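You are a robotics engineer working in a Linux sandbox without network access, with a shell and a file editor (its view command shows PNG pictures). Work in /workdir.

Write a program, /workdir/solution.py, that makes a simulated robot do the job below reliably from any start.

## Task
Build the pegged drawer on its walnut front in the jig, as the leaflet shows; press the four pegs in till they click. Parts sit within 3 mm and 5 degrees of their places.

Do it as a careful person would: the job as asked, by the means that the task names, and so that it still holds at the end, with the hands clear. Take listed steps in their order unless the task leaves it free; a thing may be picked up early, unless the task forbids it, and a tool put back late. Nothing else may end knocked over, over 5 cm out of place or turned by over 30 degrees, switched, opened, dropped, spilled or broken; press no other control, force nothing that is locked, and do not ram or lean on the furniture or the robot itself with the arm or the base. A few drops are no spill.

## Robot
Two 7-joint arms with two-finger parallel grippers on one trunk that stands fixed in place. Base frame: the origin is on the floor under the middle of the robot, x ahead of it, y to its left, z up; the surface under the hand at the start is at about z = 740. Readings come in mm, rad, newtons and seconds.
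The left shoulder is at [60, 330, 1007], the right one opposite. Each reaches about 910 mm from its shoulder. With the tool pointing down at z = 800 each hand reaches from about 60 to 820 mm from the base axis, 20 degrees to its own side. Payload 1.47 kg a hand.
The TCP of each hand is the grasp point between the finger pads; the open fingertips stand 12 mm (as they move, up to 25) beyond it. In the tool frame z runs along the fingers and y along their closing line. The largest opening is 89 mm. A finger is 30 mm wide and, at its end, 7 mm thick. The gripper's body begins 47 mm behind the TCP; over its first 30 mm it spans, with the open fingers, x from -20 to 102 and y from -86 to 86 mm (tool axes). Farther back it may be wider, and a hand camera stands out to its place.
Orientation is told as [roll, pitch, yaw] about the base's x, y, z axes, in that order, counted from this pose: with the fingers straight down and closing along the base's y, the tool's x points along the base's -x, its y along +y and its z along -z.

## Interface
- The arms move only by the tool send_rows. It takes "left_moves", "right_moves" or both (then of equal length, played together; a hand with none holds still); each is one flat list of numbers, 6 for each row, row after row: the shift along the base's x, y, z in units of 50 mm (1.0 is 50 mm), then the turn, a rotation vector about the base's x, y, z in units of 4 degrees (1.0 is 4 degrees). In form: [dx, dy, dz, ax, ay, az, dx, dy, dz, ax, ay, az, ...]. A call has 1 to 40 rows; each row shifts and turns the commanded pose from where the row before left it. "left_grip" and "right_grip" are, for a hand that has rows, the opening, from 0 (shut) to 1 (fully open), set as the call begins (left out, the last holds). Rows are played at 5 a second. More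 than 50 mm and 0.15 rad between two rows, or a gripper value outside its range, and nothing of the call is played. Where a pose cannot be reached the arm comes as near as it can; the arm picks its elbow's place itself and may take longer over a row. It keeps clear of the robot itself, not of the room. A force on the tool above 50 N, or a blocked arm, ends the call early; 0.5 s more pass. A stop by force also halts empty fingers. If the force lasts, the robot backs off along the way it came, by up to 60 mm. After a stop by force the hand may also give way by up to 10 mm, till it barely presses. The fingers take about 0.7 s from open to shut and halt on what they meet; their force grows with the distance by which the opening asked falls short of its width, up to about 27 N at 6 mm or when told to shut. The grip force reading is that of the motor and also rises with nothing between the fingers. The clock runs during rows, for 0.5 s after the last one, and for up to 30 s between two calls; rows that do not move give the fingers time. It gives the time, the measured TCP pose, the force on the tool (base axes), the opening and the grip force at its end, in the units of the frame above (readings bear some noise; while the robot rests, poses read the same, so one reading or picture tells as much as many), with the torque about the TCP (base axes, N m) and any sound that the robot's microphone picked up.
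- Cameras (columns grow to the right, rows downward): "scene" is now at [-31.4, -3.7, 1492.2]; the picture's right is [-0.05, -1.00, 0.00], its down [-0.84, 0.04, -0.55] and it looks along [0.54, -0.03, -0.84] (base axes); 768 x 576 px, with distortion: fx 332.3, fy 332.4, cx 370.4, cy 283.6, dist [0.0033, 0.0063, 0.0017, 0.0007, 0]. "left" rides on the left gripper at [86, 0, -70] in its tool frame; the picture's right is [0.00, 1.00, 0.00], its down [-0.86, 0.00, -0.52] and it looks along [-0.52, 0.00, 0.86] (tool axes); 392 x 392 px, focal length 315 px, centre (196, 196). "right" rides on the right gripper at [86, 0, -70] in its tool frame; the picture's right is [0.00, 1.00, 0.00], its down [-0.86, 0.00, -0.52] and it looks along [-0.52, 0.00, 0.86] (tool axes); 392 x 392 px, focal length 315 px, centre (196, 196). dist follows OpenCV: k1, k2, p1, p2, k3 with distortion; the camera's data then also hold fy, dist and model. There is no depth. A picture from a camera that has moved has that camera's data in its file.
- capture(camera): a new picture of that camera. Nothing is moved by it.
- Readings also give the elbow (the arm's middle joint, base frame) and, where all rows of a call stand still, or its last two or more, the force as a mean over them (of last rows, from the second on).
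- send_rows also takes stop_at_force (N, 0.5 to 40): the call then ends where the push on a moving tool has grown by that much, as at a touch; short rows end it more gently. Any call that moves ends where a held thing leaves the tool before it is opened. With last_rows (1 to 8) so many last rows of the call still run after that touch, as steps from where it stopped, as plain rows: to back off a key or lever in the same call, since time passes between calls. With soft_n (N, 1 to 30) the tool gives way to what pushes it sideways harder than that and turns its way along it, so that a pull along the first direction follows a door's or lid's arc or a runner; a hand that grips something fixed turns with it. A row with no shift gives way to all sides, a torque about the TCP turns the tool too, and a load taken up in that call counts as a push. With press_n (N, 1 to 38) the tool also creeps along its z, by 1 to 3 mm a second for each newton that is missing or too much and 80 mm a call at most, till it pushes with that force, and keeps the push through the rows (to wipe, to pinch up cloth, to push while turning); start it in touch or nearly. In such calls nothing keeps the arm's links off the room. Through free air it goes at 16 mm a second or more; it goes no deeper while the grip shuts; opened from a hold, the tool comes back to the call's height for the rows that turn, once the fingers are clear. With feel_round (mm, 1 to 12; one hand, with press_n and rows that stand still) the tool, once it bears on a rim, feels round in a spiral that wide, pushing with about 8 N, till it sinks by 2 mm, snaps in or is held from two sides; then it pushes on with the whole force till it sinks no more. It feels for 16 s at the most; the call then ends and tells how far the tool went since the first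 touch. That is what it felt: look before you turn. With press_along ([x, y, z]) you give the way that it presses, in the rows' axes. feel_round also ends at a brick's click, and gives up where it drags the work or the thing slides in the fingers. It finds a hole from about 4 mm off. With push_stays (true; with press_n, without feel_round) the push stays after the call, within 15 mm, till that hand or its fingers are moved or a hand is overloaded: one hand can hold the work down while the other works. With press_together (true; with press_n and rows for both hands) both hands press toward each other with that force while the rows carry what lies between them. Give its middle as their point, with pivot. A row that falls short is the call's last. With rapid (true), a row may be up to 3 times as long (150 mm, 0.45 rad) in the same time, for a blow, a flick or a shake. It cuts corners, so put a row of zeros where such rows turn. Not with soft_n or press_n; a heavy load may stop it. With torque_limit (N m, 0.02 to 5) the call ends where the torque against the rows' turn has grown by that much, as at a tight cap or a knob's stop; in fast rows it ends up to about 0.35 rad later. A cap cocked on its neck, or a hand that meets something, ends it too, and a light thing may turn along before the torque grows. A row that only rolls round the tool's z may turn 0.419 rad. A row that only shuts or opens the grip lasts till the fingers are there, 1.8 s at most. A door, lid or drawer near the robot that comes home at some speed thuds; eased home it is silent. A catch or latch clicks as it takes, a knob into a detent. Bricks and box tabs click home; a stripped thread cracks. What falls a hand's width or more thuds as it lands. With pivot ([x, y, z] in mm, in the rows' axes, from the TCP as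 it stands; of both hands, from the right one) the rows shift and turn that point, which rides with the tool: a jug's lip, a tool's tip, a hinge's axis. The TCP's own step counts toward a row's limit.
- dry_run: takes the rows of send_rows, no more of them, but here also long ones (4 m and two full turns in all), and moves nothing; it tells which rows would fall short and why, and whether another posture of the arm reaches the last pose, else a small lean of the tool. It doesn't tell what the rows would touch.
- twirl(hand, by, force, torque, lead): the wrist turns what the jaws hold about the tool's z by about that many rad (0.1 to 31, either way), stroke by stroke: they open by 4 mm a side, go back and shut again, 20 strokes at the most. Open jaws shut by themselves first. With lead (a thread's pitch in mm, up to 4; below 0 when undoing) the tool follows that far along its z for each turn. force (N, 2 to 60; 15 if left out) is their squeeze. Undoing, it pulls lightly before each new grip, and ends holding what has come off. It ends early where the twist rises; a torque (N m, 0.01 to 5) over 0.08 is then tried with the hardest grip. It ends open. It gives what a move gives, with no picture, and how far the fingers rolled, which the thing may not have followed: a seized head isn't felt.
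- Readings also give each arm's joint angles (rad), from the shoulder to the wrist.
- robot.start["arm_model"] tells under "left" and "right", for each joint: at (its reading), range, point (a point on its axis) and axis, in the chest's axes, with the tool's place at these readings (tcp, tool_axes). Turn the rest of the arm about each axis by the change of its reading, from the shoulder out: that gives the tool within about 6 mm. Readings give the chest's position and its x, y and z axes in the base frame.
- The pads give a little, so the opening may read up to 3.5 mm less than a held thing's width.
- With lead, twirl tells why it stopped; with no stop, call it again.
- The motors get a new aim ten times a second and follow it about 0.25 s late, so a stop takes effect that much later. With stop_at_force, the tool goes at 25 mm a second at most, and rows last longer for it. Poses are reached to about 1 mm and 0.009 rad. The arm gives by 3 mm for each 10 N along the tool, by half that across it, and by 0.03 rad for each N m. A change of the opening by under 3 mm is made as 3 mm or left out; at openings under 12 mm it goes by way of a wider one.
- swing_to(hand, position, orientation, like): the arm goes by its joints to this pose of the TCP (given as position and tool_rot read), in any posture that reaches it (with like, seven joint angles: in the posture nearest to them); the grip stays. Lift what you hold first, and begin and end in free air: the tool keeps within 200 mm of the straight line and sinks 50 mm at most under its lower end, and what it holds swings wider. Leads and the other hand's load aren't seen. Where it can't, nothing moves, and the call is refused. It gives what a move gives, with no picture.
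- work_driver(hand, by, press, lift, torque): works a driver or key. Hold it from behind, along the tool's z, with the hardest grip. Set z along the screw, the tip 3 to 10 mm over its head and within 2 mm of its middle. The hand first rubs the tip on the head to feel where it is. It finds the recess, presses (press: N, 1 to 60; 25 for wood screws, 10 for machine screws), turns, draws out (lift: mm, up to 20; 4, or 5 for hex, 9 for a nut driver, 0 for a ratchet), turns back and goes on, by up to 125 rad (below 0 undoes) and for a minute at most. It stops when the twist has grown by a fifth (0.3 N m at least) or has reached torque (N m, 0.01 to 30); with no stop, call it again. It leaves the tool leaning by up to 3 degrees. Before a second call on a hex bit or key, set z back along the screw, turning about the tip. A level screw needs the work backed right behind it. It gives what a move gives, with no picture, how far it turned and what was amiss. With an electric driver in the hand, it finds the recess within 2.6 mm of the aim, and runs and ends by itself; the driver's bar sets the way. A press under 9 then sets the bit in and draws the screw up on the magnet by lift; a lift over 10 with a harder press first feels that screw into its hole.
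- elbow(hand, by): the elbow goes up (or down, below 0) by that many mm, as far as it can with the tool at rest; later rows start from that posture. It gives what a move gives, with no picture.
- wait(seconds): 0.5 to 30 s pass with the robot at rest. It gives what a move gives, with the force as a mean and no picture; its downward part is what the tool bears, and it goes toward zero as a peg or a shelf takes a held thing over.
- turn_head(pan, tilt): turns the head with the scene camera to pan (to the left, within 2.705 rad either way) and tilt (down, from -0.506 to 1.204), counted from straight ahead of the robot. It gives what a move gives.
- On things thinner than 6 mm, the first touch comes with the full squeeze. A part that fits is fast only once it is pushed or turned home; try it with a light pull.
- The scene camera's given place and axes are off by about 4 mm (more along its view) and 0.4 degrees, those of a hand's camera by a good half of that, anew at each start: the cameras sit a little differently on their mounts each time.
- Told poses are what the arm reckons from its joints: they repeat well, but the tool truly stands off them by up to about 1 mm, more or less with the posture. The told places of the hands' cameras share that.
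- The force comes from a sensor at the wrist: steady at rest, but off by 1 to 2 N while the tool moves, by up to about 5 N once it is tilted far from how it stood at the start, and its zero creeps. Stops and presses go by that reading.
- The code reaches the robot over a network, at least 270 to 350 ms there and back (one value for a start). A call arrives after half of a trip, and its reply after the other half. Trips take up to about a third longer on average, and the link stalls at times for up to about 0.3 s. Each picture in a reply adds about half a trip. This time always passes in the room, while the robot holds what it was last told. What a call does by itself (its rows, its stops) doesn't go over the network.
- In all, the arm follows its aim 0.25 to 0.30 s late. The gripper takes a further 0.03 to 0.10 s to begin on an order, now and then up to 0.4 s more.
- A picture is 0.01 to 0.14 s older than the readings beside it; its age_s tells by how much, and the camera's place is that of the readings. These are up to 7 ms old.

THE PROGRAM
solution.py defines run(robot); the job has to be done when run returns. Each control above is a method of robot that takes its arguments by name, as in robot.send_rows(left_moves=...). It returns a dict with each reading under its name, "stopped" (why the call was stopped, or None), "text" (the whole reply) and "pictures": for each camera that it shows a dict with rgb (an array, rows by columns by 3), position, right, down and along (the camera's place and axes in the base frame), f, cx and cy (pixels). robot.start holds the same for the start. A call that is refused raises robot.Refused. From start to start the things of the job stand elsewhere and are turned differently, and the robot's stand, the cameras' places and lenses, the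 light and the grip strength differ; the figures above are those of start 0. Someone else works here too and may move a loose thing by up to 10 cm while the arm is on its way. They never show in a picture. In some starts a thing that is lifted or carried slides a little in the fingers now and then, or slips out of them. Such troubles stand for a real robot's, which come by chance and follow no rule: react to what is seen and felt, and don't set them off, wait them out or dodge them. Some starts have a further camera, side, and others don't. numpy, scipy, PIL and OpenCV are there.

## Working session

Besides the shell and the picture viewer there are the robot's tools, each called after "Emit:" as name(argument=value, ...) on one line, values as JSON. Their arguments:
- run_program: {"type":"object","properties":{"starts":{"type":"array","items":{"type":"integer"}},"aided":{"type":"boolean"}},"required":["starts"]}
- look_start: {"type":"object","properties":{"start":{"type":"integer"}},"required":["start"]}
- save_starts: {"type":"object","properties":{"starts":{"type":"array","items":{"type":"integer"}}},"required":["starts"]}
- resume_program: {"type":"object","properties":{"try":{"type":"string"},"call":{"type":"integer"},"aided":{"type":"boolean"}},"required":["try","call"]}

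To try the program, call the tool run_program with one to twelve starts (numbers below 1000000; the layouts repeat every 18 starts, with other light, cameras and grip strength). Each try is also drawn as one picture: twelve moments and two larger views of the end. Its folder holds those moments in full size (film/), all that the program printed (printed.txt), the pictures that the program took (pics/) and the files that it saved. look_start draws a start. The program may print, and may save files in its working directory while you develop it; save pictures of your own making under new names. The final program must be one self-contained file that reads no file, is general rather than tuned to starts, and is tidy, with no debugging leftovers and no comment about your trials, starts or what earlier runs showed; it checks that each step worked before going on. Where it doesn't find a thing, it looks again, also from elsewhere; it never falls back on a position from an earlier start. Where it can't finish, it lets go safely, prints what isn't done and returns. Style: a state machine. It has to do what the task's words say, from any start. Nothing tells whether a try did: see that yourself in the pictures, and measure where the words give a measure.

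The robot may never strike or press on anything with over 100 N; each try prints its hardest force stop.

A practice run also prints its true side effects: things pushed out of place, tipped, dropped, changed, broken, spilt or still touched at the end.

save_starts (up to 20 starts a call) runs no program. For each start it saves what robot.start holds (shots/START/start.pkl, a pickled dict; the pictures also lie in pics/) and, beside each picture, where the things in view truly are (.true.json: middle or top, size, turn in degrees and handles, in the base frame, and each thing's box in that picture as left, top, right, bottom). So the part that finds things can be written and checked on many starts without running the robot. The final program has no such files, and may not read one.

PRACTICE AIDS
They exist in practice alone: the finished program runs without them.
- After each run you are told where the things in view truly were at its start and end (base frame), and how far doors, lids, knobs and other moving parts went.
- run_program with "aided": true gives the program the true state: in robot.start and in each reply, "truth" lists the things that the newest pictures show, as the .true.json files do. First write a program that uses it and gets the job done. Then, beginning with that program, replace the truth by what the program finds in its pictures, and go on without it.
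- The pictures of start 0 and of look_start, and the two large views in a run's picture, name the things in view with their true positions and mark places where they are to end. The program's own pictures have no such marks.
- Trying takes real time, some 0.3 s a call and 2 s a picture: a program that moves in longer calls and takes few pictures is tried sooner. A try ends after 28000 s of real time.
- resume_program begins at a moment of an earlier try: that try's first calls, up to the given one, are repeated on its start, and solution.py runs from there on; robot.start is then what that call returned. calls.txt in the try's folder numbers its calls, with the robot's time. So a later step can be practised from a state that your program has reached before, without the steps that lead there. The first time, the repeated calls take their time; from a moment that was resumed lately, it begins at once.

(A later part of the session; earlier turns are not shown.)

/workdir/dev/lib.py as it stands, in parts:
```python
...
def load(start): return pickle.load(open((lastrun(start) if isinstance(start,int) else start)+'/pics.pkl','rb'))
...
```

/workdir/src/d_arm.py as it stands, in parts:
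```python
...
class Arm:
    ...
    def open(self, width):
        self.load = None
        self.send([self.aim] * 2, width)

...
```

```bash
cd /workdir; cat src/f_job.py; cat src/g_run.py
```

```text
# ---------------------------------------------------------------- fitting the parts

def grip_at(point, depth, yaw, lean):
    """The tool in a part's frame: the pads at that depth hold the point, and it leans about the closing line."""
    pose = tool_at((0, 0, 0), yaw, lean * level(yaw + 90))
    return pose + (point - pose(depth * Z))


DITHER = [(0, 0), (0, 0), (0, 0), (1, 1), (-1, -1), (-1, 1), (1, -1), (2, 0), (-2, 0), (0, 2), (0, -2), (0, 0)]


class Fitting:
    """The work of putting one part in its place."""

    opening = thickness = lift = None   # of the fingers before the grip; between them in it; out of its stand
    hover = 30                          # how far over its place the part is first held

    def __init__(self, cell, part):
        self.cell, self.part = cell, part
        self.arm = self.grip = self.watcher = self.post = None
        self.done = False

    def plan(self, grips, places):
        """Choose the hand and the grip, from (cost, grip) pairs, that can take the part and bring it to the places."""
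        obstacles = [body for body in self.cell.things([self.part])] + [Body('table', self.cell.table.shape, Pose(-8 * Z))]
        options = []
        for (cost, grip), arm in itertools.product(grips, self.cell.arms):
            poses = [pose @ grip for pose in (self.part.pose, self.part.pose + self.lift * Z, *places)]
            if min(map(arm.chain.spare, poses)) > 12:
                options.append((cost + norm(self.part.pose.p - arm.chain.shoulder) / 150, arm, grip, poses))
        best = None
        for cost, arm, grip, poses in sorted(options, key=lambda option: option[0]):
            if best and cost > best[0]:
                break
            cost += max(map(arm.chain.strain, poses))
            if cost < (best[0] if best else np.inf):
                room = min(arm.room(pose, self.opening, obstacles) for pose in [poses[0] @ Pose(-25 * Z), *poses])
                if room > 1.5 and (not best or cost + 4 / room < best[0]):
                    best = cost + 4 / room, arm, grip
        if best:
            _, self.arm, self.grip = best
            note('plan', self.part.name, self.arm.name, best[0], self.grip)
        return bool(best)

    def watch(self):
        """Put the other hand where its camera sees the joint while the part is brought to it."""
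        other, (points, cost, distance, place) = self.arm.other(), self.sight()
        if self.watcher and other.pose().near(self.post, 3, 2):
            return
        poses = [place, place + self.hover * Z] + ([] if self.arm.load else [self.part.pose + self.lift * Z])
        ahead = [body for pose in poses for body in self.arm.bodies(pose @ self.grip, self.opening)]
        ahead += [Body('path', self.part.shape, pose) for pose in poses]
        marks = np.vstack([point + 12 * np.vstack([np.eye(3), -np.eye(3)[:2]]) + 3 * Z for point in points])
        self.watcher = None
        try:
            self.post = other.viewpoint(np.mean(points, axis=0), distance, cost, ahead, marks)
            other.travel(self.post, OPEN)
            self.watcher = other
        except Trouble as trouble:
            note('no watcher', trouble)
            other.park()

    def take(self):
        """Grip the part as planned, after a last look at it from just above, and lift it."""
        arm, part = self.arm, self.part
        approach = self.grip @ Pose(-self.approach * Z)
        arm.travel(part.pose @ approach, self.opening)
        before = part.pose
        if self.confirm([arm.look()]) < 0.5 or not part.pose.near(before, 8, 12):
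            raise Trouble(f'the {part.name} is not where it was')
        goal = part.pose @ self.grip
        arm.line(part.pose @ approach)
        if arm.feel(goal, 6, 4) and not arm.pose().near(goal, 2.5, 2):
            raise Trouble(f'the fingers met something above the {part.name}')
        if abs(arm.shut() - self.thickness + 0.3) > 2:
            raise Trouble(f'the fingers missed the {part.name}')
        tool = arm.pose()
        part.pose = tool @ Pose((goal.local(tool.p) * (-1, 0, -1))) @ self.grip.inverse()
        arm.hold(part)
        arm.line(tool + self.lift * Z, 8)

    def measure(self, key, slipped=False):
        """See how the part sits in the fingers, most exactly near its key point."""
        share = self.cell.measure(self.arm, self.partners(), self.watcher, self.part.pose(key), slipped)
        if share < 0.45:
            if slipped:
                raise Trouble(f'cannot see how the {self.part.name} sits in the fingers')
            self.measure(key, True)

    def bring(self, pose, key):
        """Carry the part over the pose given by the function, see how it hangs, and come down to just above."""
        self.arm.travel((pose() + self.hover * Z) @ self.grip)
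        self.watch()
        self.measure(key, slipped=True)
        self.arm.settle(self.arm.carrying(pose() + 4 * Z))
        self.measure(key)

    def enter(self, pose, key, depth, dither=(0.3, 0.3)):
        """Lower the key point by depth below the pose where it meets the rim; if it catches, lift, aim anew and retry."""
        arm = self.arm
        for offset in DITHER:
            shift = self.cell.front.pose.R @ np.append(np.multiply(offset, dither), 0)
            arm.settle(arm.carrying(pose() + shift + 2.5 * Z))
            arm.send(arm.steps(arm.carrying(pose() + shift - depth * Z)))
            self.measure(key)
            miss = self.part.pose(key) - pose()(key)
            note('enter', self.part.name, miss, arm.read('wrist_force'))
            if miss[2] < -0.55 * depth:
                return
            arm.send(arm.steps(arm.aim + (depth + 2.5) * Z))
            self.measure(key)
        raise Trouble(f'the {self.part.name} does not go in')

    def let_go(self):
        arm = self.arm
        arm.open(self.opening)
        arm.line(arm.pose() @ Pose(-self.approach * Z), 10)


class SideFitting(Fitting):
    opening, thickness, lift, approach = 36, 15, 55, 55

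    def __init__(self, cell, way):
        super().__init__(cell, cell.sides[way])
        self.way = way

    def place(self):
        return self.cell.front.pose @ Pose((5, self.way * PITCH, -HOUSING_DEPTH))

    def partners(self):
        return [self.cell.front]

    def confirm(self, views):
        return self.cell.refit(views, self.part, 3, 1, STANDING)

    def find(self):
        cell = self.cell
        view = cell.hand_view(self.part.pose(110 * Z), 270, raised_direction(180, 55))
        cell.refit_stand([view], cell.side_stand, 12)
        if self.confirm([view]) < 0.5:
            raise Trouble(f'the {self.part.name} is not in its stand')

    def prepare(self):
        grips = [(abs(lean) / 20, grip_at((0, 0, SHOULDER - 25), 10, yaw, lean)) for yaw in (0, 180) for lean in span(40, 10)]
        if not self.plan(grips, [self.place(), self.place() + (HOUSING_DEPTH + self.hover) * Z]):
            raise Trouble(f'neither hand can bring the {self.part.name} to its place')

    def sight(self):
        return [self.place()(HOUSING_DEPTH * Z)], from_direction(raised_direction(125 * self.arm.other().way, 36)), 190, self.place()

    def seat(self):
        arm, foot = self.arm, np.zeros(3)
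        for _ in range(3):
            self.bring(lambda: self.place() + HOUSING_DEPTH * Z, foot)
            arm.settle(arm.carrying(self.place() + (HOUSING_DEPTH + 3) * Z))
            arm.feel(arm.carrying(self.place() - 2 * Z), 5)
            if self.part.pose.p[2] > self.place().p[2] + 3:
                arm.feel_round(3, 10)
            self.measure(foot)
            note('side', self.place().inverse() @ self.part.pose)
            if self.part.pose.p[2] < self.place().p[2] + 2.5:
                return self.let_go()
        raise Trouble(f'the {self.part.name} does not go into its housing')

    def check(self):
        views = [arm.look() for arm in (self.arm, self.watcher) if arm]
        self.part.pose = self.place()
        share = self.cell.refit(views, self.part, 1, 0, STANDING)
        return share > 0.5 and self.part.pose.near(self.place(), 2, 2.5)


class BackFitting(Fitting):
    opening, thickness, lift, approach = 76, 58, 30, 45

    def __init__(self, cell):
        super().__init__(cell, cell.back)

    def shoulder(self, way):
        """The point of a side that the middle of the back's housing comes to rest on."""
        return self.cell.sides[way].pose((-8, 0, SHOULDER))

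    def place(self):
        left, right = self.shoulder(1), self.shoulder(-1)
        return placed((left + right) / 2 + 10 * Z, heading(left - right) - 90)

    def partners(self):
        return [self.cell.front, *self.cell.sides.values()]

    def confirm(self, views):
        return self.cell.refit(views, self.part, 4, 2)

    def find(self):
        self.cell.locate(self.part)

    def prepare(self):
        grips = [(abs(lean) / 15 + abs(along) / 10, grip_at((0, along, -7), 14, yaw, lean))
                 for yaw in (90, -90) for lean in span(40, 10) for along in span(40, 10)]
        if not self.plan(grips, [self.place(), self.place() + (5 + self.hover) * Z]):
            raise Trouble('neither hand can bring the back to its place')

    def sight(self):
        near_edges = [self.place()((-35, way * PITCH, -10)) for way in (1, -1)]
        return near_edges, from_direction(raised_direction(180, 35)), 260, self.place()

    def seat(self):
        arm, first = self.arm, self.arm.other().way
        short = -1.5 * self.cell.front.pose.R[:, 0]

        def key(way):
            return np.array([0, way * PITCH, -15])

        def entry(way, roll):
            pose = self.place().turned(self.cell.front.pose.R @ (-first * roll, 0, 0))
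            return pose + (self.shoulder(way) + short - pose(key(way)))

        self.bring(lambda: entry(first, 2.0), key(first))
        self.enter(lambda: entry(first, 2.0), key(first), 3.5, (0, 0.3))
        for offset in DITHER:
            shift = 0.3 * offset[1] * self.cell.front.pose.R[:, 1]
            arm.send(arm.steps(arm.carrying(entry(-first, 1.7) + shift + 2.5 * Z)))
            arm.send(arm.steps(arm.carrying(entry(-first, 0) + shift - 3.8 * Z), 1.5))
            self.measure(key(-first))
            miss = self.part.pose(key(-first)) - self.shoulder(-first)
            note('second end', miss, self.part.pose(key(first)) - self.shoulder(first), arm.read('wrist_force'))
            if miss[2] < -2:
                break
        else:
            raise Trouble('the back does not go onto the second side')
        arm.send(arm.steps(arm.carrying(self.place() + 1.2 * Z)))
        arm.send(arm.steps(arm.carrying(self.place() - 1 * Z)))
        self.measure(np.zeros(3))
        self.let_go()

    def check(self):
        views = [arm.look() for arm in (self.arm, self.watcher) if arm]
        cell = self.cell
        adjust(views, {body: (body.pose, FIXED if body is cell.front else STANDING) for body in [self.part, *self.partners()]}, cell.things())
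        note('back off by', self.place().inverse() @ self.part.pose, agreement(views, self.part, cell.things()))
        return agreement(views, self.part, cell.things())[0] > 0.5 and self.part.pose.near(self.place(), 2, 1)


class PegFitting(Fitting):
    opening, thickness, lift, approach = 26, 13, 40, 30
    hover = 20

    def __init__(self, cell, way, row):
        super().__init__(cell, None)
        self.way, self.row = way, row

    def mouth(self):
        return self.cell.back.pose @ Pose((self.row + 3, self.way * PITCH, 0))

    def partners(self):
        return [self.cell.front, *self.cell.sides.values(), self.cell.back]

    def confirm(self, views):
        return self.cell.refit(views, self.part, 2, 0, np.array([1, 1, 0.4, 1, 1, 0.01]))

    def find(self):
        cell = self.cell
        view = cell.hand_view(cell.rack.pose(30 * Z), 200, raised_direction(180, 60))
        cell.refit_stand([view], cell.rack, 12)
        loose = [peg for peg in cell.pegs if not peg.pose or cell.back.distance(peg.pose.p) > 30]
        for peg in loose:
            peg.pose = None
        for slot in RACK_SLOTS:
            pose = cell.rack.pose @ slot
            if sample(colour_maps(view)['walnut'], view.project(pose(np.outer((32, 35, 38), Z)))).mean() > 0.6:
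                loose.pop().pose = pose
        standing = [peg for peg in cell.pegs if peg.pose and cell.rack.distance(peg.pose.p) < 1]
        if not standing:
            raise Trouble('no peg in the rack')
        self.part = max(standing, key=lambda peg: self.way * peg.pose.p[1])

    def prepare(self):
        grips = [(abs(lean) / 15, grip_at((0, 0, 32), 18, yaw, lean)) for yaw in range(0, 360, 30) for lean in span(30, 15)]
        if not self.plan(grips, [self.mouth() - 12 * Z, self.mouth() + self.hover * Z]):
            raise Trouble('neither hand can bring the peg to its place')

    def sight(self):
        closing = (self.mouth() @ self.grip).R[:, 1]

        def cost(pose, direction):
            return abs(angle_between(direction, Z) - 60) / 15 + abs(abs(wrap(2 * (heading(direction) - heading(closing)))) / 2 - 55) / 25
        return [self.mouth().p], cost, 170, self.mouth()

    def seat(self):
        arm = self.arm
        self.bring(self.mouth, np.zeros(3))
        self.enter(self.mouth, np.zeros(3), 4)
        arm.feel(arm.carrying(self.mouth() - 14 * Z), 5)
        self.measure(np.zeros(3))
        self.let_go()
        arm.look()
        arm.send([arm.aim] * 3, 0)
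        top = (self.mouth() + 45 * Z) @ self.grip
        arm.line(top)
        arm.feel(top - 80 * Z, 4, 3)
        for _ in range(20):
            arm.send([arm.aim - 1.2 * Z])
            if arm.read('wrist_force')[2] > 42 or self.cell.reading.get('heard'):
                break
        arm.line(top)
        self.part.pose = self.mouth() - 25 * Z

    def check(self):
        views = [arm.look() for arm in (self.arm, self.watcher) if arm]
        self.cell.refit(views, self.part, 1, 0, np.array([1, 1, 2, 1, 1, 0.01]))
        note('peg off by', self.mouth().local(self.part.pose.p))
        return True


class BottomFitting(Fitting):
    opening, thickness, lift, approach = 26, 5, 45, 50

    def __init__(self, cell):
        super().__init__(cell, cell.bottom)

    def place(self):
        return self.cell.front.pose @ Pose((29, 0, 83))

    def slot(self, way):
        """The middle of a groove's mouth, as deep in as the bottom reaches."""
        return self.cell.sides[way].pose((24, -2 * way, 171))

    def rim(self):
        left, right = self.slot(1), self.slot(-1)
        return placed((left + right) / 2 + 89 * Z, heading(left - right) - 90)

    def partners(self):
        return [self.cell.front, *self.cell.sides.values(), self.cell.back]

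    def confirm(self, views):
        return self.cell.refit(views, self.part, 3, 1, STANDING * (1, 1, 1, 0.3, 3, 1))

    def find(self):
        cell = self.cell
        view = cell.hand_view(self.part.middle(), 320, raised_direction(180, 45))
        cell.refit_stand([view], cell.bottom_stand, 12)
        if self.confirm([view]) < 0.5:
            raise Trouble('the bottom is not in its stand')

    def prepare(self):
        grips = [(abs(lean) / 15 + abs(along) / 20, grip_at((0, along, 74), 10, yaw, lean))
                 for yaw in (90, -90) for lean in span(45, 7.5) for along in span(40, 20)]
        if not self.plan(grips, [self.rim() + (self.hover + 5) * Z, self.place() + 35 * Z]):
            raise Trouble('neither hand can bring the bottom to its place')

    def sight(self):
        way = self.arm.other().way
        return [self.slot(way)], from_direction(raised_direction(105 * way, 45)), 190, self.rim()

    def seat(self):
        arm, first = self.arm, self.arm.other().way

        def key(way):
            return np.array([0, way * 105.5, -89])

        def entry():
            pose = self.rim().turned(self.cell.front.pose.R @ (-first * 2.0, 0, 0))
            return pose + (self.slot(first) - first * 1.0 * self.cell.front.pose.R[:, 1] - pose(key(first)))

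        self.bring(entry, key(first))
        self.enter(entry, key(first), 4, (0.3, 0))
        for offset in DITHER:
            shift = 0.3 * offset[0] * self.cell.front.pose.R[:, 0]
            touched = arm.feel(arm.carrying(self.rim() + shift - 7 * Z), 4)
            self.measure(key(-first))
            miss = self.part.pose(key(-first)) - self.slot(-first)
            note('second corner', touched, miss, self.part.pose(key(first)) - self.slot(first))
            if miss[2] < -5:
                break
            arm.line(arm.carrying(entry() - 4 * Z), 3)
        else:
            raise Trouble('the bottom does not go into the second groove')
        arm.feel(arm.carrying(self.place() + 28 * Z), 6, 4)
        self.measure(np.zeros(3))
        self.let_go()

    def check(self):
        views = [arm.look() for arm in (self.arm, self.watcher) if arm]
        self.part.pose = self.place()
        search(views, [self.part], self.cell.things(), self.part.pose, {2: (30, 0.7)})
        self.cell.refit(views, self.part, 1, 0, STANDING)
        note('bottom off by', self.place().inverse() @ self.part.pose)
        return True


# ---------------------------------------------------------------- the state machine

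class State(enum.Enum):
    SURVEY = enum.auto()
    CHOOSE = enum.auto()
    FIND = enum.auto()
    TAKE = enum.auto()
    SEAT = enum.auto()
    CHECK = enum.auto()
    RECOVER = enum.auto()
    FINISH = enum.auto()
    END = enum.auto()


class Job:
    """Each state is a method that does its step and names the next state."""

    def __init__(self, robot):
        self.cell = cell = Cell(robot)
        self.fittings = [SideFitting(cell, -1), SideFitting(cell, 1), BackFitting(cell),
                         *(PegFitting(cell, way, row) for row in PEG_ROWS for way in (-1, 1)), BottomFitting(cell)]
        self.fitting = None
        self.troubles = 0

    def run(self):
        state = State.SURVEY
        while state is not State.END:
            try:
                state = getattr(self, state.name.lower())()
            except Trouble as trouble:
                print(f'{state.name.lower()}: {trouble}')
                note('TROUBLE', trouble)
                self.troubles += 1
                state = State.RECOVER if isinstance(trouble, Dropped) and self.troubles < 5 else State.END

    def survey(self):
        self.cell.survey()
        self.cell.calibrate()
        self.cell.align_head()
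        return State.CHOOSE

    def choose(self):
        self.fitting = next((fitting for fitting in self.fittings if not fitting.done), None)
        return State.FIND if self.fitting else State.FINISH

    def find(self):
        self.fitting.find()
        return State.TAKE

    def take(self):
        self.fitting.prepare()
        self.fitting.watcher = None
        self.fitting.watch()
        self.fitting.take()
        return State.SEAT

    def seat(self):
        self.fitting.seat()
        return State.CHECK

    def check(self):
        self.fitting.done = self.fitting.check()
        if not self.fitting.done:
            raise Trouble(f'the {self.fitting.part.name} does not sit right')
        self.fitting.part.rest = self.fitting.part.pose
        return State.CHOOSE

    def recover(self):
        self.fitting.part.pose = None
        return State.CHOOSE

    def finish(self):
        for arm in self.cell.arms:
            arm.park()
        return State.END


def run(robot):
    Job(robot).run()
```

```bash
cd /workdir; ls dev runs tmp; cat dev/build.py; cat dev/lib.py; cat dev/pic.py; cat dev/log.sh; cat dev/ed.py; ls dev/*; cat solution.py | head -120
```

```text
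dev:
base.py
build.py
collect.py
ed.py
geo.py
lib.py
log.sh
mont.py
pic.py
recorder.py
truth.py
x_scan.py
x_settle.py

runs:
002_start1
004_start3
005_start3
006_start3
007_start3
008_start3
009_start3
010_start0
010_start14
010_start4
011_start0
011_start14
011_start4
012_start0
012_start1
012_start10
012_start11
012_start2
012_start3
012_start4
012_start5
012_start6
012_start7
012_start8
012_start9
013_start0
014_start10
015_start10
016_start10
017_start10
018_start10
019_start10
020_start10
021_start10
022_start10
023_start10
024_start10
025_start10
026_start10
027_start10

tmp:
a.png
a.py
b.png
c.png
d.png
e.py
m.png
m.py
m0.png
m1.png
m2.png
t1.py
t2.py
t3.py
t4.py
t5.py
t6.py
"""build.py [final | extra files...]: join src/*.py into solution.py"""
import sys,glob,re
text=''.join(open(f).read() for f in sorted(glob.glob('/workdir/src/[a-z]_*.py')))
if sys.argv[1:]==['final']:
    text=''.join(l for l in text.splitlines(True) if not re.match(r'\s*note\(',l))
else:
    text+=''.join('\n\n'+open(f).read() for f in sys.argv[1:])+open('/workdir/dev/recorder.py').read()
compile(text,'solution.py','exec')
open('/workdir/solution.py','w').write(text)
print(len(text.splitlines()),'lines')
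import sys,pickle,glob,json,os
exec(''.join(open(f).read() for f in sorted(glob.glob('/workdir/src/[a-z]_*.py'))))
np.set_printoptions(precision=2,suppress=True,linewidth=170)
def tool_of(read,h): return Pose(read[h+'_position'],Rotation.from_euler('xyz',read[h+'_tool_rot']).as_matrix()@np.diag([-1.,1,-1]))
def mkview(d,mount=None):
    scr=[]
    for h in('left','right'):
        bx=gripper_boxes(d['read'][h+'_width'])
        scr+=[Body('g',Block(b),tool_of(d['read'],h)) for b in (bx[:-1] if h==d['cam'] else bx)]
    return View(d['pic'],mount,scr)
def draw(view,bodies,others=(),s=2,crop=None,gamma=0.75,flip=True):
    im=(255*(view.image[:,:,::-1]/255)**gamma).astype(np.uint8)
    im=cv2.resize(im,None,fx=s,fy=s,interpolation=cv2.INTER_CUBIC)
    for b in bodies:
        P,T=outline(view,b,list(bodies)+list(others))
        if not len(P): continue
        n,o,c=edge_offsets(view,P,T,1.5)
        for q,oo in zip(view.project(P),o):
            col=(255,0,0) if np.isnan(oo) else (0,255,0) if abs(oo)<0.5 else (0,0,255)
            cv2.circle(im,tuple(np.round(((q+0.5)*s-0.5)*16).astype(int)),10,col,-1,cv2.LINE_AA,4)
    if crop is not None:
        c,h=crop; c=(view.project(c)*s).astype(int); im=cv2.getRectSubPix(im,(2*h,2*h),tuple(map(float,c)))
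    return im[::-1,::-1].copy() if flip and view.size[0]==392 else im
def tile(ims,cols,out='/workdir/tmp/m.png'):
    H=max(i.shape[0] for i in ims);W=max(i.shape[1] for i in ims)
    ims=[cv2.copyMakeBorder(i,0,H-i.shape[0],0,W-i.shape[1],0) for i in ims]
    while len(ims)%cols: ims.append(ims[0]*0)
    cv2.imwrite(out,np.vstack([np.hstack(ims[i:i+cols]) for i in range(0,len(ims),cols)]))
def show(p): return np.r_[p.p,turn_of(p.R)]
def edge_stats(views,body,others=(),minn=12):
    """mean offset of each straight edge, as mm along the two axes across it (least squares over the views)"""
    acc={}
    for view in views:
        P,T=outline(view,body,others)
        if not len(P): continue
        n,o,c=edge_offsets(view,P,T,2)
        L=body.pose.local(P); Tl=T@body.pose.R
        pull=np.stack([((view.project(P+0.5*a)-view.project(P-0.5*a))*n).sum(1) for a in body.pose.R.T],1)
        for l,t,oo,g in zip(L,Tl,o,pull):
            k=np.argmax(abs(t))
            if abs(t[k])<0.9999 or np.isnan(oo): continue
            key=('xyz'[k],)+tuple(float(round(l[j],1)) for j in range(3) if j!=k)
            acc.setdefault(key,[]).append((np.delete(g,k),oo))
    for key,v in sorted(acc.items()):
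        if len(v)<minn: continue
        A=np.array([a for a,_ in v]);b=np.array([a for _,a in v]); w=np.ones(len(b))
        for _ in range(4):
            x=np.linalg.solve(A.T*w@A+np.eye(2)*0.05*len(b),A.T*w@b); w=1/(1+((b-A@x)/0.4)**2)
        print(key,len(v),x,'rms %.2f'%np.median(abs(b-A@x)))
def note(*a): pass
SH={'front':FRONT,'left side':SIDES[1],'right side':SIDES[-1],'back':BACK,'bottom':BOTTOM,'peg':PEG,'side stand':SIDE_STAND,'bottom stand':BOTTOM_STAND,'rack':RACK,'leaflet':LEAFLET}
def lastrun(start): return sorted(glob.glob('/workdir/runs/*_start%d'%start))[-1]
def load(start): return pickle.load(open((lastrun(start) if isinstance(start,int) else start)+'/pics.pkl','rb'))
def _all(c): return [c.front, c.side_stand, c.bottom_stand, c.rack, c.leaflet, *c.parts()]
def _P(x): return x and Pose(*x)
def cell_of(d):
    class Rb: start=d['start']
    c=Cell(Rb()); c.reading=d['read']; c.extent=d['extent']; c.head_mount=_P(d['mounts'][2])
    for b,p in zip(_all(c),d['poses']): b.pose=_P(p)
    for m,l,mt in zip(c.arms,d['load'],d['mounts']):
        m.aim=m.pose(); m.mount=_P(mt)
        if l: m.load,m.grasp,m.load_width=_all(c)[l[0]],_P(l[1]),l[2]
    return c
def view_of(d,c=None):
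    c=c or cell_of(d)
    if d['cam']=='scene': return View(d['pic'],c.head_mount,[b for a in c.arms for b in a.bodies()])
    a=c.arms[d['cam']=='right']; v=View(d['pic'],a.mount,a.hull()[:-1]+a.other().bodies())
    if d.get('slack') is not None: v.place(v.told,d['slack'])
    return v
def stuck(start,i=-1):
    d=pickle.load(open((lastrun(start) if isinstance(start,int) else start)+'/stuck.pkl','rb'))[i]; c=cell_of(d)
    return c,c.arms[d['arm']=='right'],Pose(*d['goal'])
def why(arm,poses,surface=None):
    q=arm.joints(); obs=arm.obstacles(); surface=arm.surface() if surface is None else surface
    for p in poses:
        q=arm.chain.solve(p,q)
        if q is None: print(p.p,'no ik',arm.chain.spare(p)); return
        ce,ra=arm.chain.links(q)
        print(p.p,q,min((round((b.distance(p(surface))).min(),1),b.name) for b in obs),min((round((b.distance(ce)-ra).min(),1),b.name) for b in obs))
"""pic.py start i j k ... [s=scale] [raw] [cols=n]: pictures of the last run with the model as it stood at the next picture or stuck"""
exec(open('/workdir/dev/lib.py').read())
a=sys.argv[1:]; P=load(int(a[0]) if a[0].isdigit() else '/workdir/runs/'+a[0]); opt=dict(x.split('=') for x in a[1:] if '=' in x); ims=[]
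for i in [int(x) for x in a[1:] if x.lstrip('-').isdigit()]:
    d=P[i]; c=cell_of(d); v=view_of(d,c); B=c.things()
    im=draw(v,[] if 'raw' in a else [b for b in B if b.name not in('arm base','prop','rail','jig','leaflet')],B,s=float(opt.get('s',1.5)))
    cv2.putText(im,'%d %s'%(i%len(P),d['cam']),(4,14),0,0.5,(255,255,255)); ims.append(im)
tile(ims,int(opt.get('cols',min(len(ims),2 if len(ims)<5 else 3))))
#!/bin/bash
# log.sh start [all|pattern]: the last log of that start
d=$(ls -d /workdir/runs/*_start$1 | tail -1); echo $d
if [ -z "$2" ]; then grep -v "^  " $d/log.txt; else grep -E "$2" $d/log.txt; fi | cut -c1-${W:-200} | sed 's/  */ /g; s/\[ /[/g'
"""from ed import rep: rep(file, old, new)"""
import glob
def rep(key, old, new, n=1):
    p=glob.glob('/workdir/src/%s_*.py'%key)[0]; s=open(p).read()
    assert s.count(old)>=1, ('missing', old[:70])
    assert n==0 or s.count(old)==n, ('count', s.count(old), old[:70])
    open(p,'w').write(s.replace(old,new))
def between(key, a, b, new):
    """replace from the start of a up to (not including) b"""
    p=glob.glob('/workdir/src/%s_*.py'%key)[0]; s=open(p).read()
    assert s.count(a)==1, ('count', s.count(a), a[:70])
    i=s.index(a); j=s.index(b,i+1) if b else len(s)
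    open(p,'w').write(s[:i]+new+s[j:])
dev/base.py
dev/build.py
dev/collect.py
dev/ed.py
dev/geo.py
dev/lib.py
dev/log.sh
dev/mont.py
dev/pic.py
dev/recorder.py
dev/truth.py
dev/x_scan.py
dev/x_settle.py
import numpy as np
def run(robot):
    def show(n,r): print(n,r['clock'],r['left_position'],r['left_tool_rot'],r['left_wrist_force'],r['left_moment'],r.get('heard'),(r['stopped'] or '')[:150]); return r
    show('feel',robot.send_rows(left_moves=[0,0,-3/50,0,0,0]*25,stop_at_force=4))
    for f in (8,14,20,26,32,38):
        r=show(f,robot.send_rows(left_moves=[0]*6*5,press_n=f,press_along=[0,0,-1]))
    print(r['text'][-400:])
    show('rest',robot.wait(seconds=1))
    show('up',robot.send_rows(left_moves=[0,0,5/50,0,0,0]*6))
```

View /workdir/start0/pics/000_scene.png

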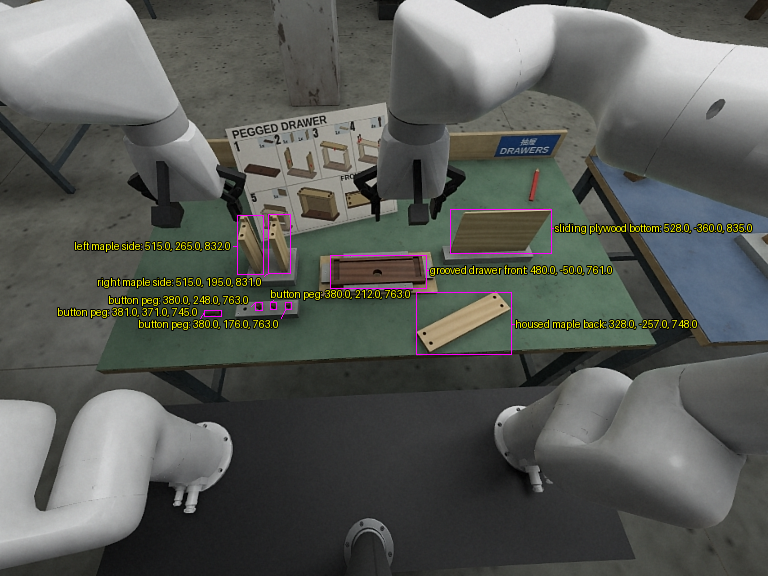

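```bash
cd /workdir; cat dev/recorder.py; cut -c1-220 runs/026_start10/log.txt | grep -v "^  " | sed 's/  */ /g; s/\[ /[/g' | tail -90; cat runs/027_start10/printed.txt
```

```text
import pickle as _pk, time as _tm
_LOG = {'pics': [], 't0': _tm.process_time()}
np.set_printoptions(precision=2, suppress=True, linewidth=200)
def _f(a):
    if isinstance(a, Pose): return str(np.r_[a.p, turn_of(a.R)])
    if isinstance(a, (float, np.floating)): return '%.2f' % a
    return str(a)
def _all(c): return [c.front, c.side_stand, c.bottom_stand, c.rack, c.leaflet, *c.parts()]
def _p(x): return x and (x.p, x.R)
def _state(cell):
    return dict(read={k: v for k, v in cell.reading.items() if k not in ('pictures', 'text', 'arm_model')}, start=cell.robot.start, extent=cell.extent,
        poses=[_p(b.pose) for b in _all(cell)], mounts=[_p(m.mount) for m in cell.arms] + [_p(cell.head_mount)],
        load=[(_all(cell).index(m.load), _p(m.grasp), m.load_width) if m.load else None for m in cell.arms])
def note(kind, *a):
    if kind == 'picture':
        cam, pic, cell = a
        _LOG['pics'].append(dict(cam=cam, pic=pic, **_state(cell)))
        _LOG.setdefault('lines', []).append('  pic %d %s t=%.0f' % (len(_LOG['pics']) - 1, cam, cell.reading['clock']))
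    elif kind == 'fitted':
        cell, views = a
        for v in views:
            for d in _LOG['pics'][-6:]:
                if np.array_equal(d['pic']['rgb'][200], v.image[200]): d.update(poses=_state(cell)['poses'], slack=v.slack)
    elif kind == 'stuck':
        arm, goal = a
        _LOG.setdefault('stuck', []).append(dict(arm=arm.name, goal=(goal.p, goal.R), **_state(arm.cell)))
        _LOG.setdefault('lines', []).append('stuck %s %s' % (arm.name, _f(goal)))
    elif kind in ('send', 'swing'):
        arm, st = a; r = arm.cell.reading; p = arm.pose(); tilt, yaw = tilt_and_yaw(p); _LOG['calls'] = _LOG.get('calls', 0) + 1
        _LOG.setdefault('lines', []).append('  %s %s t=%.1f p=%s tilt=%s yaw=%.1f F=%s w=%.1f q=%s %s %s' % (kind, arm.name[0], r['clock'], np.round(p.p, 1), np.round(tilt[:2], 1), yaw, arm.read('wrist_force'), arm.read('width'), np.round(arm.joints(), 1), (st or '')[:90], r.get('heard') or ''))
    else:
        _LOG.setdefault('lines', []).append(kind + ' ' + ' '.join(_f(x) for x in a))
_run = run
def run(robot):
    try: _run(robot)
    finally:
        _pk.dump(_LOG['pics'], open('pics.pkl', 'wb'))
        _pk.dump(_LOG.get('stuck', []), open('stuck.pkl', 'wb'))
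        open('log.txt', 'w').write('\n'.join(_LOG.get('lines', [])) + '\n')
        print('cpu %.0f s, %d pictures, %d moves' % (_tm.process_time() - _LOG['t0'], len(_LOG['pics']), _LOG.get('calls', 0)))
refit side stand [465.3 229.16 740.54 0.04 -0.13 -0.37] 0.74 231
refit right side [464.17 194.23 746.75 0.1 -0.09 -0.46] 0.76 188
plan right side left 3.94 [0. 0. 146. 180. -0. 0.]
refit right side [465.8 194.27 746.54 0.11 -0.22 -0.01] 0.86 246
measure right side [433.32 -157.75 801.77 0.23 -0.03 -0.27] 0.84 518 in hand moved [-1.22 0.26 0.43 0.12 0.09 0.11]
measure right side [434.79 -158. 774.04 0.2 -0.02 -0.22] 0.84 566 in hand moved [-0.12 -0.16 -0.23 -0.04 0.01 0.05]
measure right side [434.74 -158.2 762.36 0.02 -0.06 -0.31] 0.87 525 in hand moved [0.16 0.18 0.43 0.17 -0.04 -0.04]
side [0.31 0.07 0.49 0.02 -0.06 0. ]
refit right side [435.13 -157.86 761.7 0.21 -0.09 -0.4 ] 0.88 556
refit side stand [464.78 229.81 741.51 0.02 -0.23 -0.18] 0.84 268
refit left side [464.07 264.09 747.52 0.19 -0.01 -0.68] 0.77 214
plan left side left 3.39 [0. 0. 146. 180. -0. 0.]
refit left side [466.41 264.01 747.05 0.04 -0.27 0.04] 0.89 252
measure left side [434.23 56.7 800.98 -0.02 0.52 -0.32] 0.85 640 in hand moved [-1.39 -0.31 0.52 -0.14 0.41 0.18]
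measure left side [434.53 56.36 774.12 -0.05 0.24 -0.36] 0.86 707 in hand moved [-0.31 -0.73 0.25 -0.03 0.12 -0.11]
felt stopped in row 2 (left hand): it sank and bears again, or is held from two sides; the commanded pose is now the measured one
measure left side [435.74 56.46 762.78 0.7 0.19 -0.34] 0.86 676 in hand moved [0.11 0.16 0.06 0.07 0.07 -0.21]
side [0.14 -0.27 0.9 0.7 0.19 -0.02]
refit left side [436.73 56.37 761.82 0.17 -0.11 -0.47] 0.93 670
spot back [348.8 -432.7 740. 0. 0. 144. ] 0.67
spot back [348.8 -432.7 740. 0. 0. 144. ] 0.91
refit back [347.89 -429.3 755.17 0.01 0.02 142.45] 0.89 316
refit back [347.77 -429.31 755.2 -0.02 0.01 -37.56] 1.00 323
refit back [347.89 -429.28 740.21 -57.95 -170.41 0.03] 0.68 421
refit back [347.84 -429.24 740.26 170.4 -57.93 -0.01] 0.70 423
lies [150, 188, 119, 128]
plan back right 4.43 [0. 0. 7. 127.28 -127.28 -0. ]
refit back [349.28 -428.05 754.95 0.12 -0.04 -37.47] 1.00 347
measure back [426.63 -53.3 968.96 -1.4 -0.07 -0.88] 0.84 679 in hand moved [0.08 -1.88 -2.65 0.03 -0.19 -0.09]
measure back [425.32 -50.49 945.3 -1.47 -0.07 -0.87] 0.80 660 in hand moved [-0.22 0.81 -0.24 -0.07 0. 0.01]
measure back [425.2 -51.16 938.43 -1.96 -0.05 -0.38] 0.83 650 in hand moved [0.37 0.4 0.44 -0.03 0.03 0.03]
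enter back [-0.22 0.28 -2.99] [-0.2, 0.4, -1.6]
measure back [426.18 -51.98 933.54 -0.23 -0.27 -0.31] 0.88 666 in hand moved [-0.13 -0.81 -0.67 -0.04 -0.22 -0.1 ]
second end [-1.56 -0.13 -3.76] [-1.07 -0.55 -4.66] [-0.3, 0.4, -1.3]
measure back [427.38 -51.66 932.87 0.07 0.24 -0.36] 0.88 641 in hand moved [0.3 0.17 0.44 0.01 -0.01 0. ]
back off by [-0.34 0.25 -0.07 0.04 -0.27 -0.28] (np.float64(0.8712871287128713), 808)
refit rack [329.62 228.98 740.83 0.05 -0.15 -0.36] 0.89 429
plan peg left 4.41 [0. 0. 50. 90. -155.88 -0. ]
refit peg [330.05 174.35 744.79 0.04 -0. -0.36] 0.53 55
measure peg [416.13 -157.5 953.99 2.45 -1.5 -0.12] 0.70 111 in hand moved [1.01 1.59 0.3 2.6 -1.25 0. ]
measure peg [415.8 -159. 935.31 -0.64 0.52 -0.18] 0.69 108 in hand moved [-0.06 0.08 -0.45 -1.11 0.87 -0.01]
measure peg [415.46 -158.58 927.73 0.32 -0.08 -0.18] 0.64 96 in hand moved [-0.02 -0.13 0.11 -0.03 0.31 -0. ]
enter peg [0.41 -0.03 -4.3 ] [-0.2, 0.1, -0.2]
measure peg [415.12 -158.3 921.8 1.07 -0.38 -0.17] 0.63 82 in hand moved [0.16 0.28 0.07 0.75 -0.3 0.01]
refit peg [415.91 -157.64 908.93 0.15 -0.29 -0.36] 0.52 73
peg off by [0.84 0.71 -23.77]
refit rack [330. 229.15 741.37 0.1 -0.27 -0.29] 0.99 396
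plan peg left 4.59 [0. 0. 50. 90. -155.88 -0. ]
refit peg [329.7 282.38 745.44 0.12 -0.22 -0.29] 0.57 53
measure peg [418. 57.67 953.17 3. -1.84 -0.29] 0.64 115 in hand moved [1.4 0.96 0.71 2.62 -1.48 0. ]
measure peg [416.89 56.71 936.57 -0.05 -0.07 -0.4 ] 0.72 112 in hand moved [0.22 -0.05 -0.84 -0.5 0.36 0. ]
measure peg [415.85 56.47 928.25 -0.05 0.02 -0.4 ] 0.67 100 in hand moved [0.26 0.06 -0.13 0. 0.09 0. ]
enter peg [0.3 0.33 -4.41] [-0.1, 0.0, 0.0]
measure peg [416.54 56.06 921.25 -0.74 0.53 -0.41] 0.49 72 in hand moved [0.38 0.5 -1.2 -0.69 0.51 -0.01]
refit peg [416.17 55.61 905.73 0.1 -0.37 -0.4 ] 0.71 52
peg off by [-0.27 -0.12 -26.85]
refit rack [329.93 229.07 741.65 0.15 -0.36 -0.28] 0.98 408
plan peg left 4.49 [0. 0. 50. 180. -0. 0.]
refit peg [331.52 211.06 745.54 0.08 -0.05 -0.28] 0.65 52
measure peg [441.64 -159.93 951.37 -0.24 -3.62 -0.3 ] 0.55 119 in hand moved [-1.18 -0.93 -1.07 -0. -3.33 0.01]
measure peg [442.02 -159.42 936.64 -0.2 2.61 -0.24] 0.62 114 in hand moved [-0.66 -0.11 0.55 0.03 2.84 0. ]
measure peg [443.78 -158.89 928.69 0.27 -0.55 -0.31] 0.53 91 in hand moved [0.37 -0.06 -0.4 0.02 -0.29 0. ]
enter peg [0.33 0.21 -4.09] [-0.5, -0.1, 0.1]
measure peg [444.1 -159.69 921.74 -0.26 -2.27 -0.29] 0.51 76 in hand moved [0.43 0.35 0.53 0.11 -2.07 0.01]
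refit peg [442.14 -159.72 908.66 -0.02 -0.49 -0.35] 0.55 96
peg off by [-1.24 -0.58 -24.34]
refit rack [329.75 229.24 741.84 0.2 -0.44 -0.25] 0.98 419
plan peg left 4.56 [0. 0. 50. 90. -155.88 -0. ]
refit peg [329.85 245.95 745.89 0.22 -0.46 -0.25] 0.58 53
measure peg [447.19 57.14 953.09 1.72 -1.24 -0.47] 0.68 114 in hand moved [1.47 1.73 -0.01 1.67 -0.87 -0. ]
measure peg [445.36 55.69 937.31 0.44 -0.41 -0.46] 0.59 103 in hand moved [0.37 -0.27 0.07 0.18 -0.09 -0. ]
measure peg [445.24 55.96 928.69 0.62 -0.75 -0.45] 0.64 91 in hand moved [0.14 0.5 -0.22 0.67 -0.29 0. ]
enter peg [0.49 0.13 -4.32] [-0.2, 0.1, -0.5]
measure peg [444.89 55.2 921.19 -0.45 0.18 -0.52] 0.57 83 in hand moved [-0.17 -0.05 0.01 -0.6 0.38 -0. ]
refit peg [443.88 55.14 905.55 0.16 -0.24 -0.4 ] 0.72 53
peg off by [-1.18 -0.16 -27.39]
makes way left
refit bottom stand [476.31 -360.8 740.32 0.01 -0.04 -0.34] 0.60 259
refit bottom [474.47 -359.45 835.02 -0.12 -0.68 -0.67] 0.95 343
plan bottom right 3.53 [0. 0. 84. 127.28 -127.28 -0. ]
refit bottom [475.4 -358.67 834.84 -0.06 -0.64 -0.34] 0.95 274
measure bottom [460.05 -53.05 1052.56 -3.23 -0.38 -0.21] 0.86 434 in hand moved [0. -2.51 -2.42 -1.34 -0.08 -0.34]
measure bottom [457.98 -51.55 1027.12 -0.85 0.06 -0.25] 0.85 479 in hand moved [0.05 -1.84 -2.01 1.18 -0.03 0.08]
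measure bottom [459.23 -47.53 1020.73 -0.76 0.09 -0.24] 0.84 477 in hand moved [-0.23 1.24 -0.25 1. 0.21 -0.1 ]
enter bottom [0.03 4.25 -2.43] [-0.6, 0.0, -1.3]
measure bottom [459.51 -53.13 1015.53 -0.43 0.02 -0.16] 0.87 432 in hand moved [0.1 -1.2 0.84 -0.18 -0.07 0.14]
second corner False [-0.05 -2.62 -5.4 ] [0.24 -0.84 -7.14]
measure bottom [459.11 -51.46 883.54 0.46 0.17 0. ] 0.90 302 in hand moved [0.34 -0.03 2.17 0.43 0.03 -0.07]
refit bottom [458.57 -52.09 834.23 -0.08 -0.18 0.01] 0.96 169
bottom off by [-0.44 -1.19 -19.64 -0.08 -0.18 0.32]
feel 378.0 [415.6, -158.6, 983.3] [-0.002, -0.002, 1.043] [-0.1, 0.2, 0.7] [0.01, -0.04, 0.01] None stopped in row 18 (left hand): the force on the tool changed by as much as was asked; the commanded pose now lies on the row's line, as far along as t
8 379.8 [415.3, -159.3, 979.4] [-0.005, -0.002, 1.043] [-0.2, 0.3, 4.3] [0.03, -0.04, 0.01] None 
14 381.6 [415.5, -160.3, 976.0] [-0.012, 0.002, 1.044] [-1.2, 0.6, 12.2] [0.02, 0.0, 0.0] None 
20 383.5 [415.7, -160.4, 969.4] [-0.014, 0.004, 1.042] [-1.6, 0.6, 13.3] [0.01, 0.0, 0.0] None 
26 385.4 [415.0, -162.6, 965.9] [-0.023, 0.007, 1.042] [-3.3, 1.5, 24.7] [0.05, 0.04, 0.02] snap 
32 387.2 [414.9, -164.2, 965.7] [-0.03, 0.01, 1.04] [-4.2, 1.4, 31.8] [0.07, 0.04, 0.01] None 
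38 389.1 [415.0, -165.5, 965.6] [-0.038, 0.013, 1.037] [-4.9, 1.2, 37.5] [0.07, 0.07, 0.01] None 
0.16]
right_moment: [-0.02, -0.01, 0.03]
right_width: 88.7
right_gripper_force: 0.1
right_joint angles: [-0.284, 0.094, 0.077, 1.824, 0.56, 1.773, 1.847]
right_elbow: [138.0, -348.1, 1294.3]
left joints allow a turn about the tool's z of: [2.269, -4.363]
chest position: [-0.5, 0.1, 1007.0]
chest axes: [[1.0, 0.0, 0.0007], [0.0, 1.0, -0.0002], [-0.0007, 0.0002, 1.0]]
head pan, tilt: [-0.002, 0.979]
rest 390.9 [415.0, -165.5, 965.6] [-0.038, 0.013, 1.037] [-4.9, 1.2, 37.5] [0.08, 0.06, 0.0] None 
up 392.9 [415.8, -158.9, 965.9] [-0.007, -0.002, 1.04] [0.1, -0.4, 2.6] [-0.03, -0.04, 0.0] None 
```

```bash
cd /workdir; python3 dev/pic.py 026_start10 97 98 101 102 103 104 s=1.3 cols=3; ls runs/026_start10 runs/026_start10/film
```

```text
runs/026_start10:
calls.txt
film
film.png
log.txt
pics
pics.pkl
printed.txt
solution.py
stuck.pkl

runs/026_start10/film:
00_0s.png
01_31s.png
02_76s.png
03_100s.png
04_131s.png
05_191s.png
06_240s.png
07_330s.png
08_417s.png
09_527s.png
10_732s.png
11_787s.png
```

View /workdir/tmp/m.png

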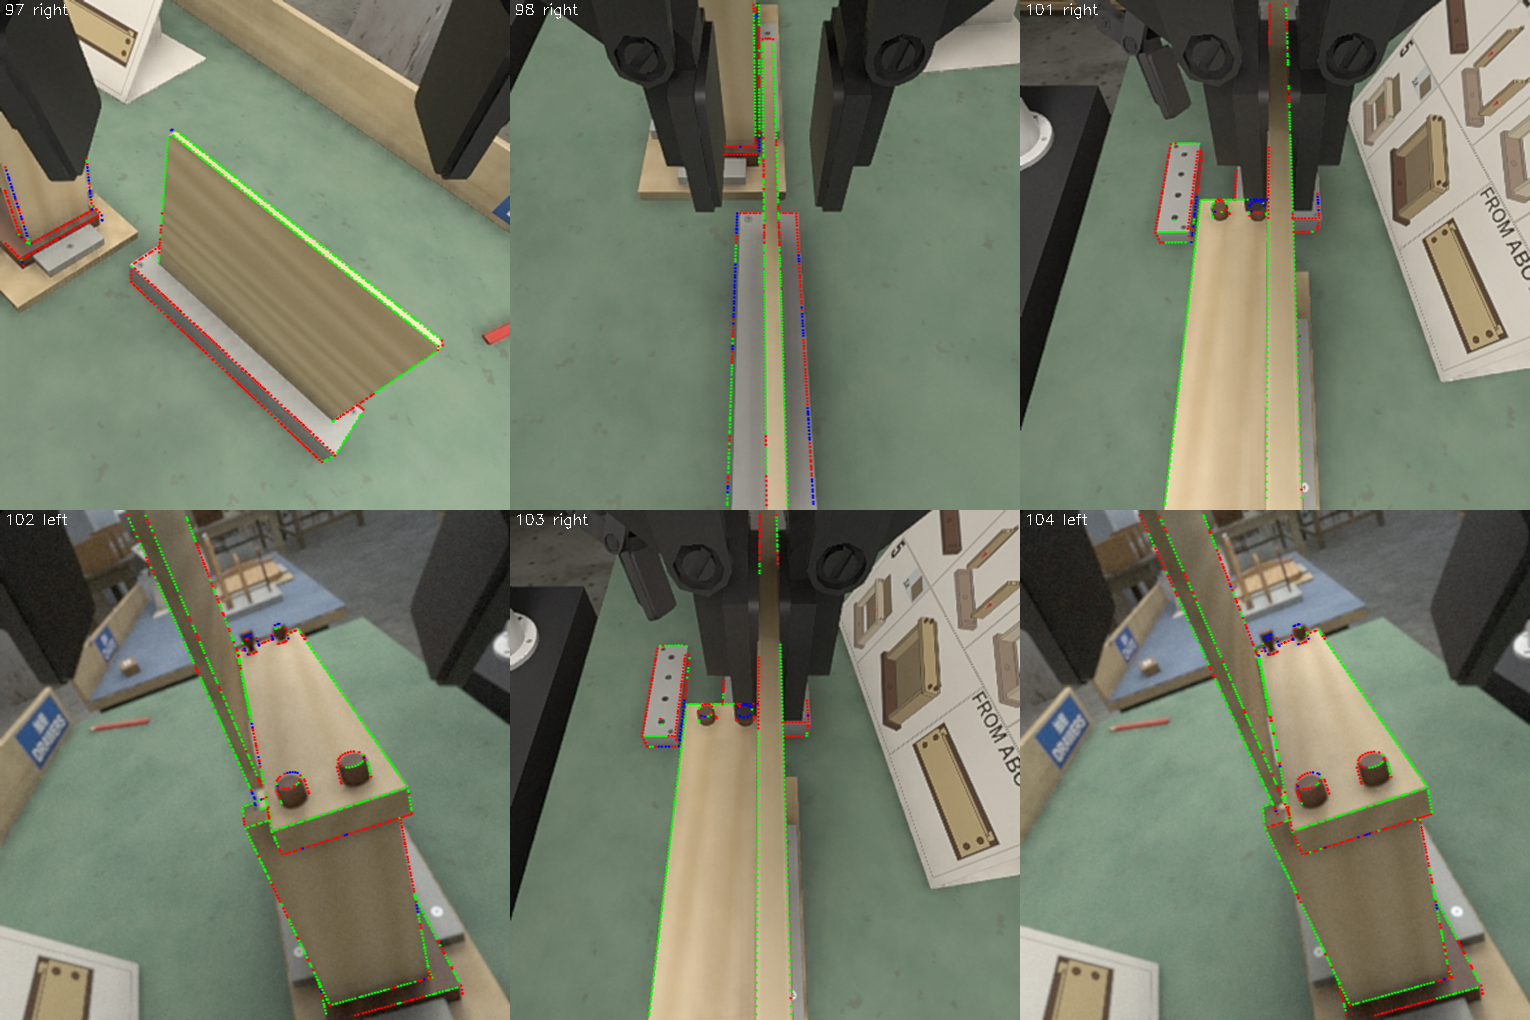

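```bash
cd /workdir; cat dev/truth.py; ls shots | tr '\n' ' '; ls shots/6 shots/6/pics; python3 -c "
import json,glob
print(json.dumps(json.load(open(glob.glob('shots/6/pics/*scene*.true.json')[0])))[:1500])"; cat tmp/t6.py | head -40
```

```text
import re
FS={0:(480,-50),1:(580,-100),2:(580,-50),15:(580,-50),3:(430,0),7:(430,0),11:(430,0),17:(430,0),4:(530,100),5:(480,-100),6:(430,50),13:(430,50),8:(480,0),9:(480,0),10:(430,-50),12:(480,-50),16:(480,-50),14:(580,-200)}
0 1 10 1000 1001 1002 1003 11 12 13 14 15 16 17 18 19 2 20 3 36 37 4 5 500006 50005 5004 54 55 6 7 8 9 shots/6:
pics
start.pkl

shots/6/pics:
000_left.json
000_left.png
000_left.true.json
000_right.json
000_right.png
000_right.true.json
000_scene.json
000_scene.png
000_scene.true.json
{"time_s": 0.0, "things": [{"name": "left maple side", "centre": [465.0, 365.0, 832.0], "size": [15.0, 66.0, 171.0], "yaw": -90.0, "tilt": 0, "foot_top_z": [746.0, 917.0], "box": [214, 199, 248, 262]}, {"name": "right maple side", "centre": [465.0, 295.0, 831.0], "size": [15.0, 66.0, 171.0], "yaw": -90.0, "tilt": 0, "foot_top_z": [746.0, 917.0], "box": [247, 200, 276, 265]}, {"name": "housed maple back", "centre": [299.0, -75.0, 748.0], "size": [244.0, 58.0, 15.0], "yaw": 103.0, "tilt": 0, "foot_top_z": [740.0, 755.0], "box": [362, 311, 476, 351]}, {"name": "sliding plywood bottom", "centre": [478.0, -260.0, 835.0], "size": [211.0, 5.0, 178.0], "yaw": -90.0, "tilt": 1, "foot_top_z": [746.0, 924.0], "box": [453, 219, 573, 269]}, {"name": "button peg", "centre": [343.0, 425.0, 745.0], "size": [13.0, 13.0, 38.0], "yaw": -139.0, "tilt": 85, "foot_top_z": [736.0, 755.0], "box": [196, 295, 210, 302]}, {"name": "button peg", "centre": [330.0, 348.0, 763.0], "size": [13.0, 13.0, 38.0], "yaw": -90.0, "tilt": 0, "foot_top_z": [744.0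, 782.0], "box": [229, 295, 236, 303]}, {"name": "button peg", "centre": [330.0, 312.0, 763.0], "size": [13.0, 13.0, 38.0], "yaw": -90.0, "tilt": 0, "foot_top_z": [744.0, 782.0], "box": [245, 296, 252, 304]}, {"name": "button peg", "centre": [330.0, 276.0, 763.0], "size": [13.0, 13.0, 38.0], "yaw": -90.0, "tilt": 0, "foot_top_z": [744.0, 782.0], "box": [260, 298, 267, 305]}, {"name": "grooved drawer front", "centre": [430.0, 50.0, 761.0], "size": [250.0, 84.
exec(open('/workdir/dev/lib.py').read()); exec(open('/workdir/dev/truth.py').read())
import time
ims=[]
for s in map(int,sys.argv[1:]):
    d=pickle.load(open(f'runs/012_start{s}/pics.pkl','rb'))[0]
    v=View(d['pic']); F=np.array([*FS[s],740.]); T=d['truth']+json.load(open(glob.glob(f'shots/{s}/pics/*scene.true.json')[0]))['things']
    g=lambda n:[t for t in T if n in t['name'] and (n!='peg' or t['tilt']>20)]
    tr={'jig':(F,0),'bottom stand':(F+(48,-310,0),0),'side stand':(F+(35,280,0),0),'rack':(F+(-100,280,0),0),'back':(g('back')[0]['centre'],g('back')[0]['yaw']+90)}
    if g('leaf'): l=g('leaf')[0]; tr['leaflet']=(placed(l['centre'],l['yaw']+90)((-96,0,0)),l['yaw']+90)
    if g('peg'): tr['peg']=(g('peg')[0]['centre'],g('peg')[0]['yaw'])
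    known=[];out=f'{s}: ';t=time.time()
    for name,pieces in LOOKS.items():
        yaws={'back':np.arange(0,180,4),'peg':np.arange(0,360,20),'leaflet':span(30,5)}.get(name,UPRIGHT)
        p,sc=spot(v,pieces,yaws,table_spots({'peg':3,'leaflet':10}.get(name,5)),known,rim=5 if name=='peg' else 9)
        if p is None: out+=f'{name} none | '; continue
        known+=[Body(name,sh,p@po) for sh,po,_ in pieces]
        if name=='rack': known.append(Body('p',Block((-8,8,-62,62,24,42)),p))
        e=np.r_[(p.p-tr[name][0])[:2],wrap(2*(heading(p.R[:,0])-tr[name][1]))/2].round().astype(int) if name in tr else p.p[:2]
        out+=f'{name[:4]} {sc:.2f} {e} | '
    print(out,'%.0fs'%(time.time()-t))
    m=colour_maps(v); im=np.zeros(v.image.shape)
    for k,c in dict(mat=(0,90,0),grey=(200,200,200),maple=(0,220,255),walnut=(0,0,255),red=(255,0,255)).items(): im+=m[k][...,None]*c
    ims.append(im[60:420].astype(np.uint8))
tile(ims[:4],2)
```

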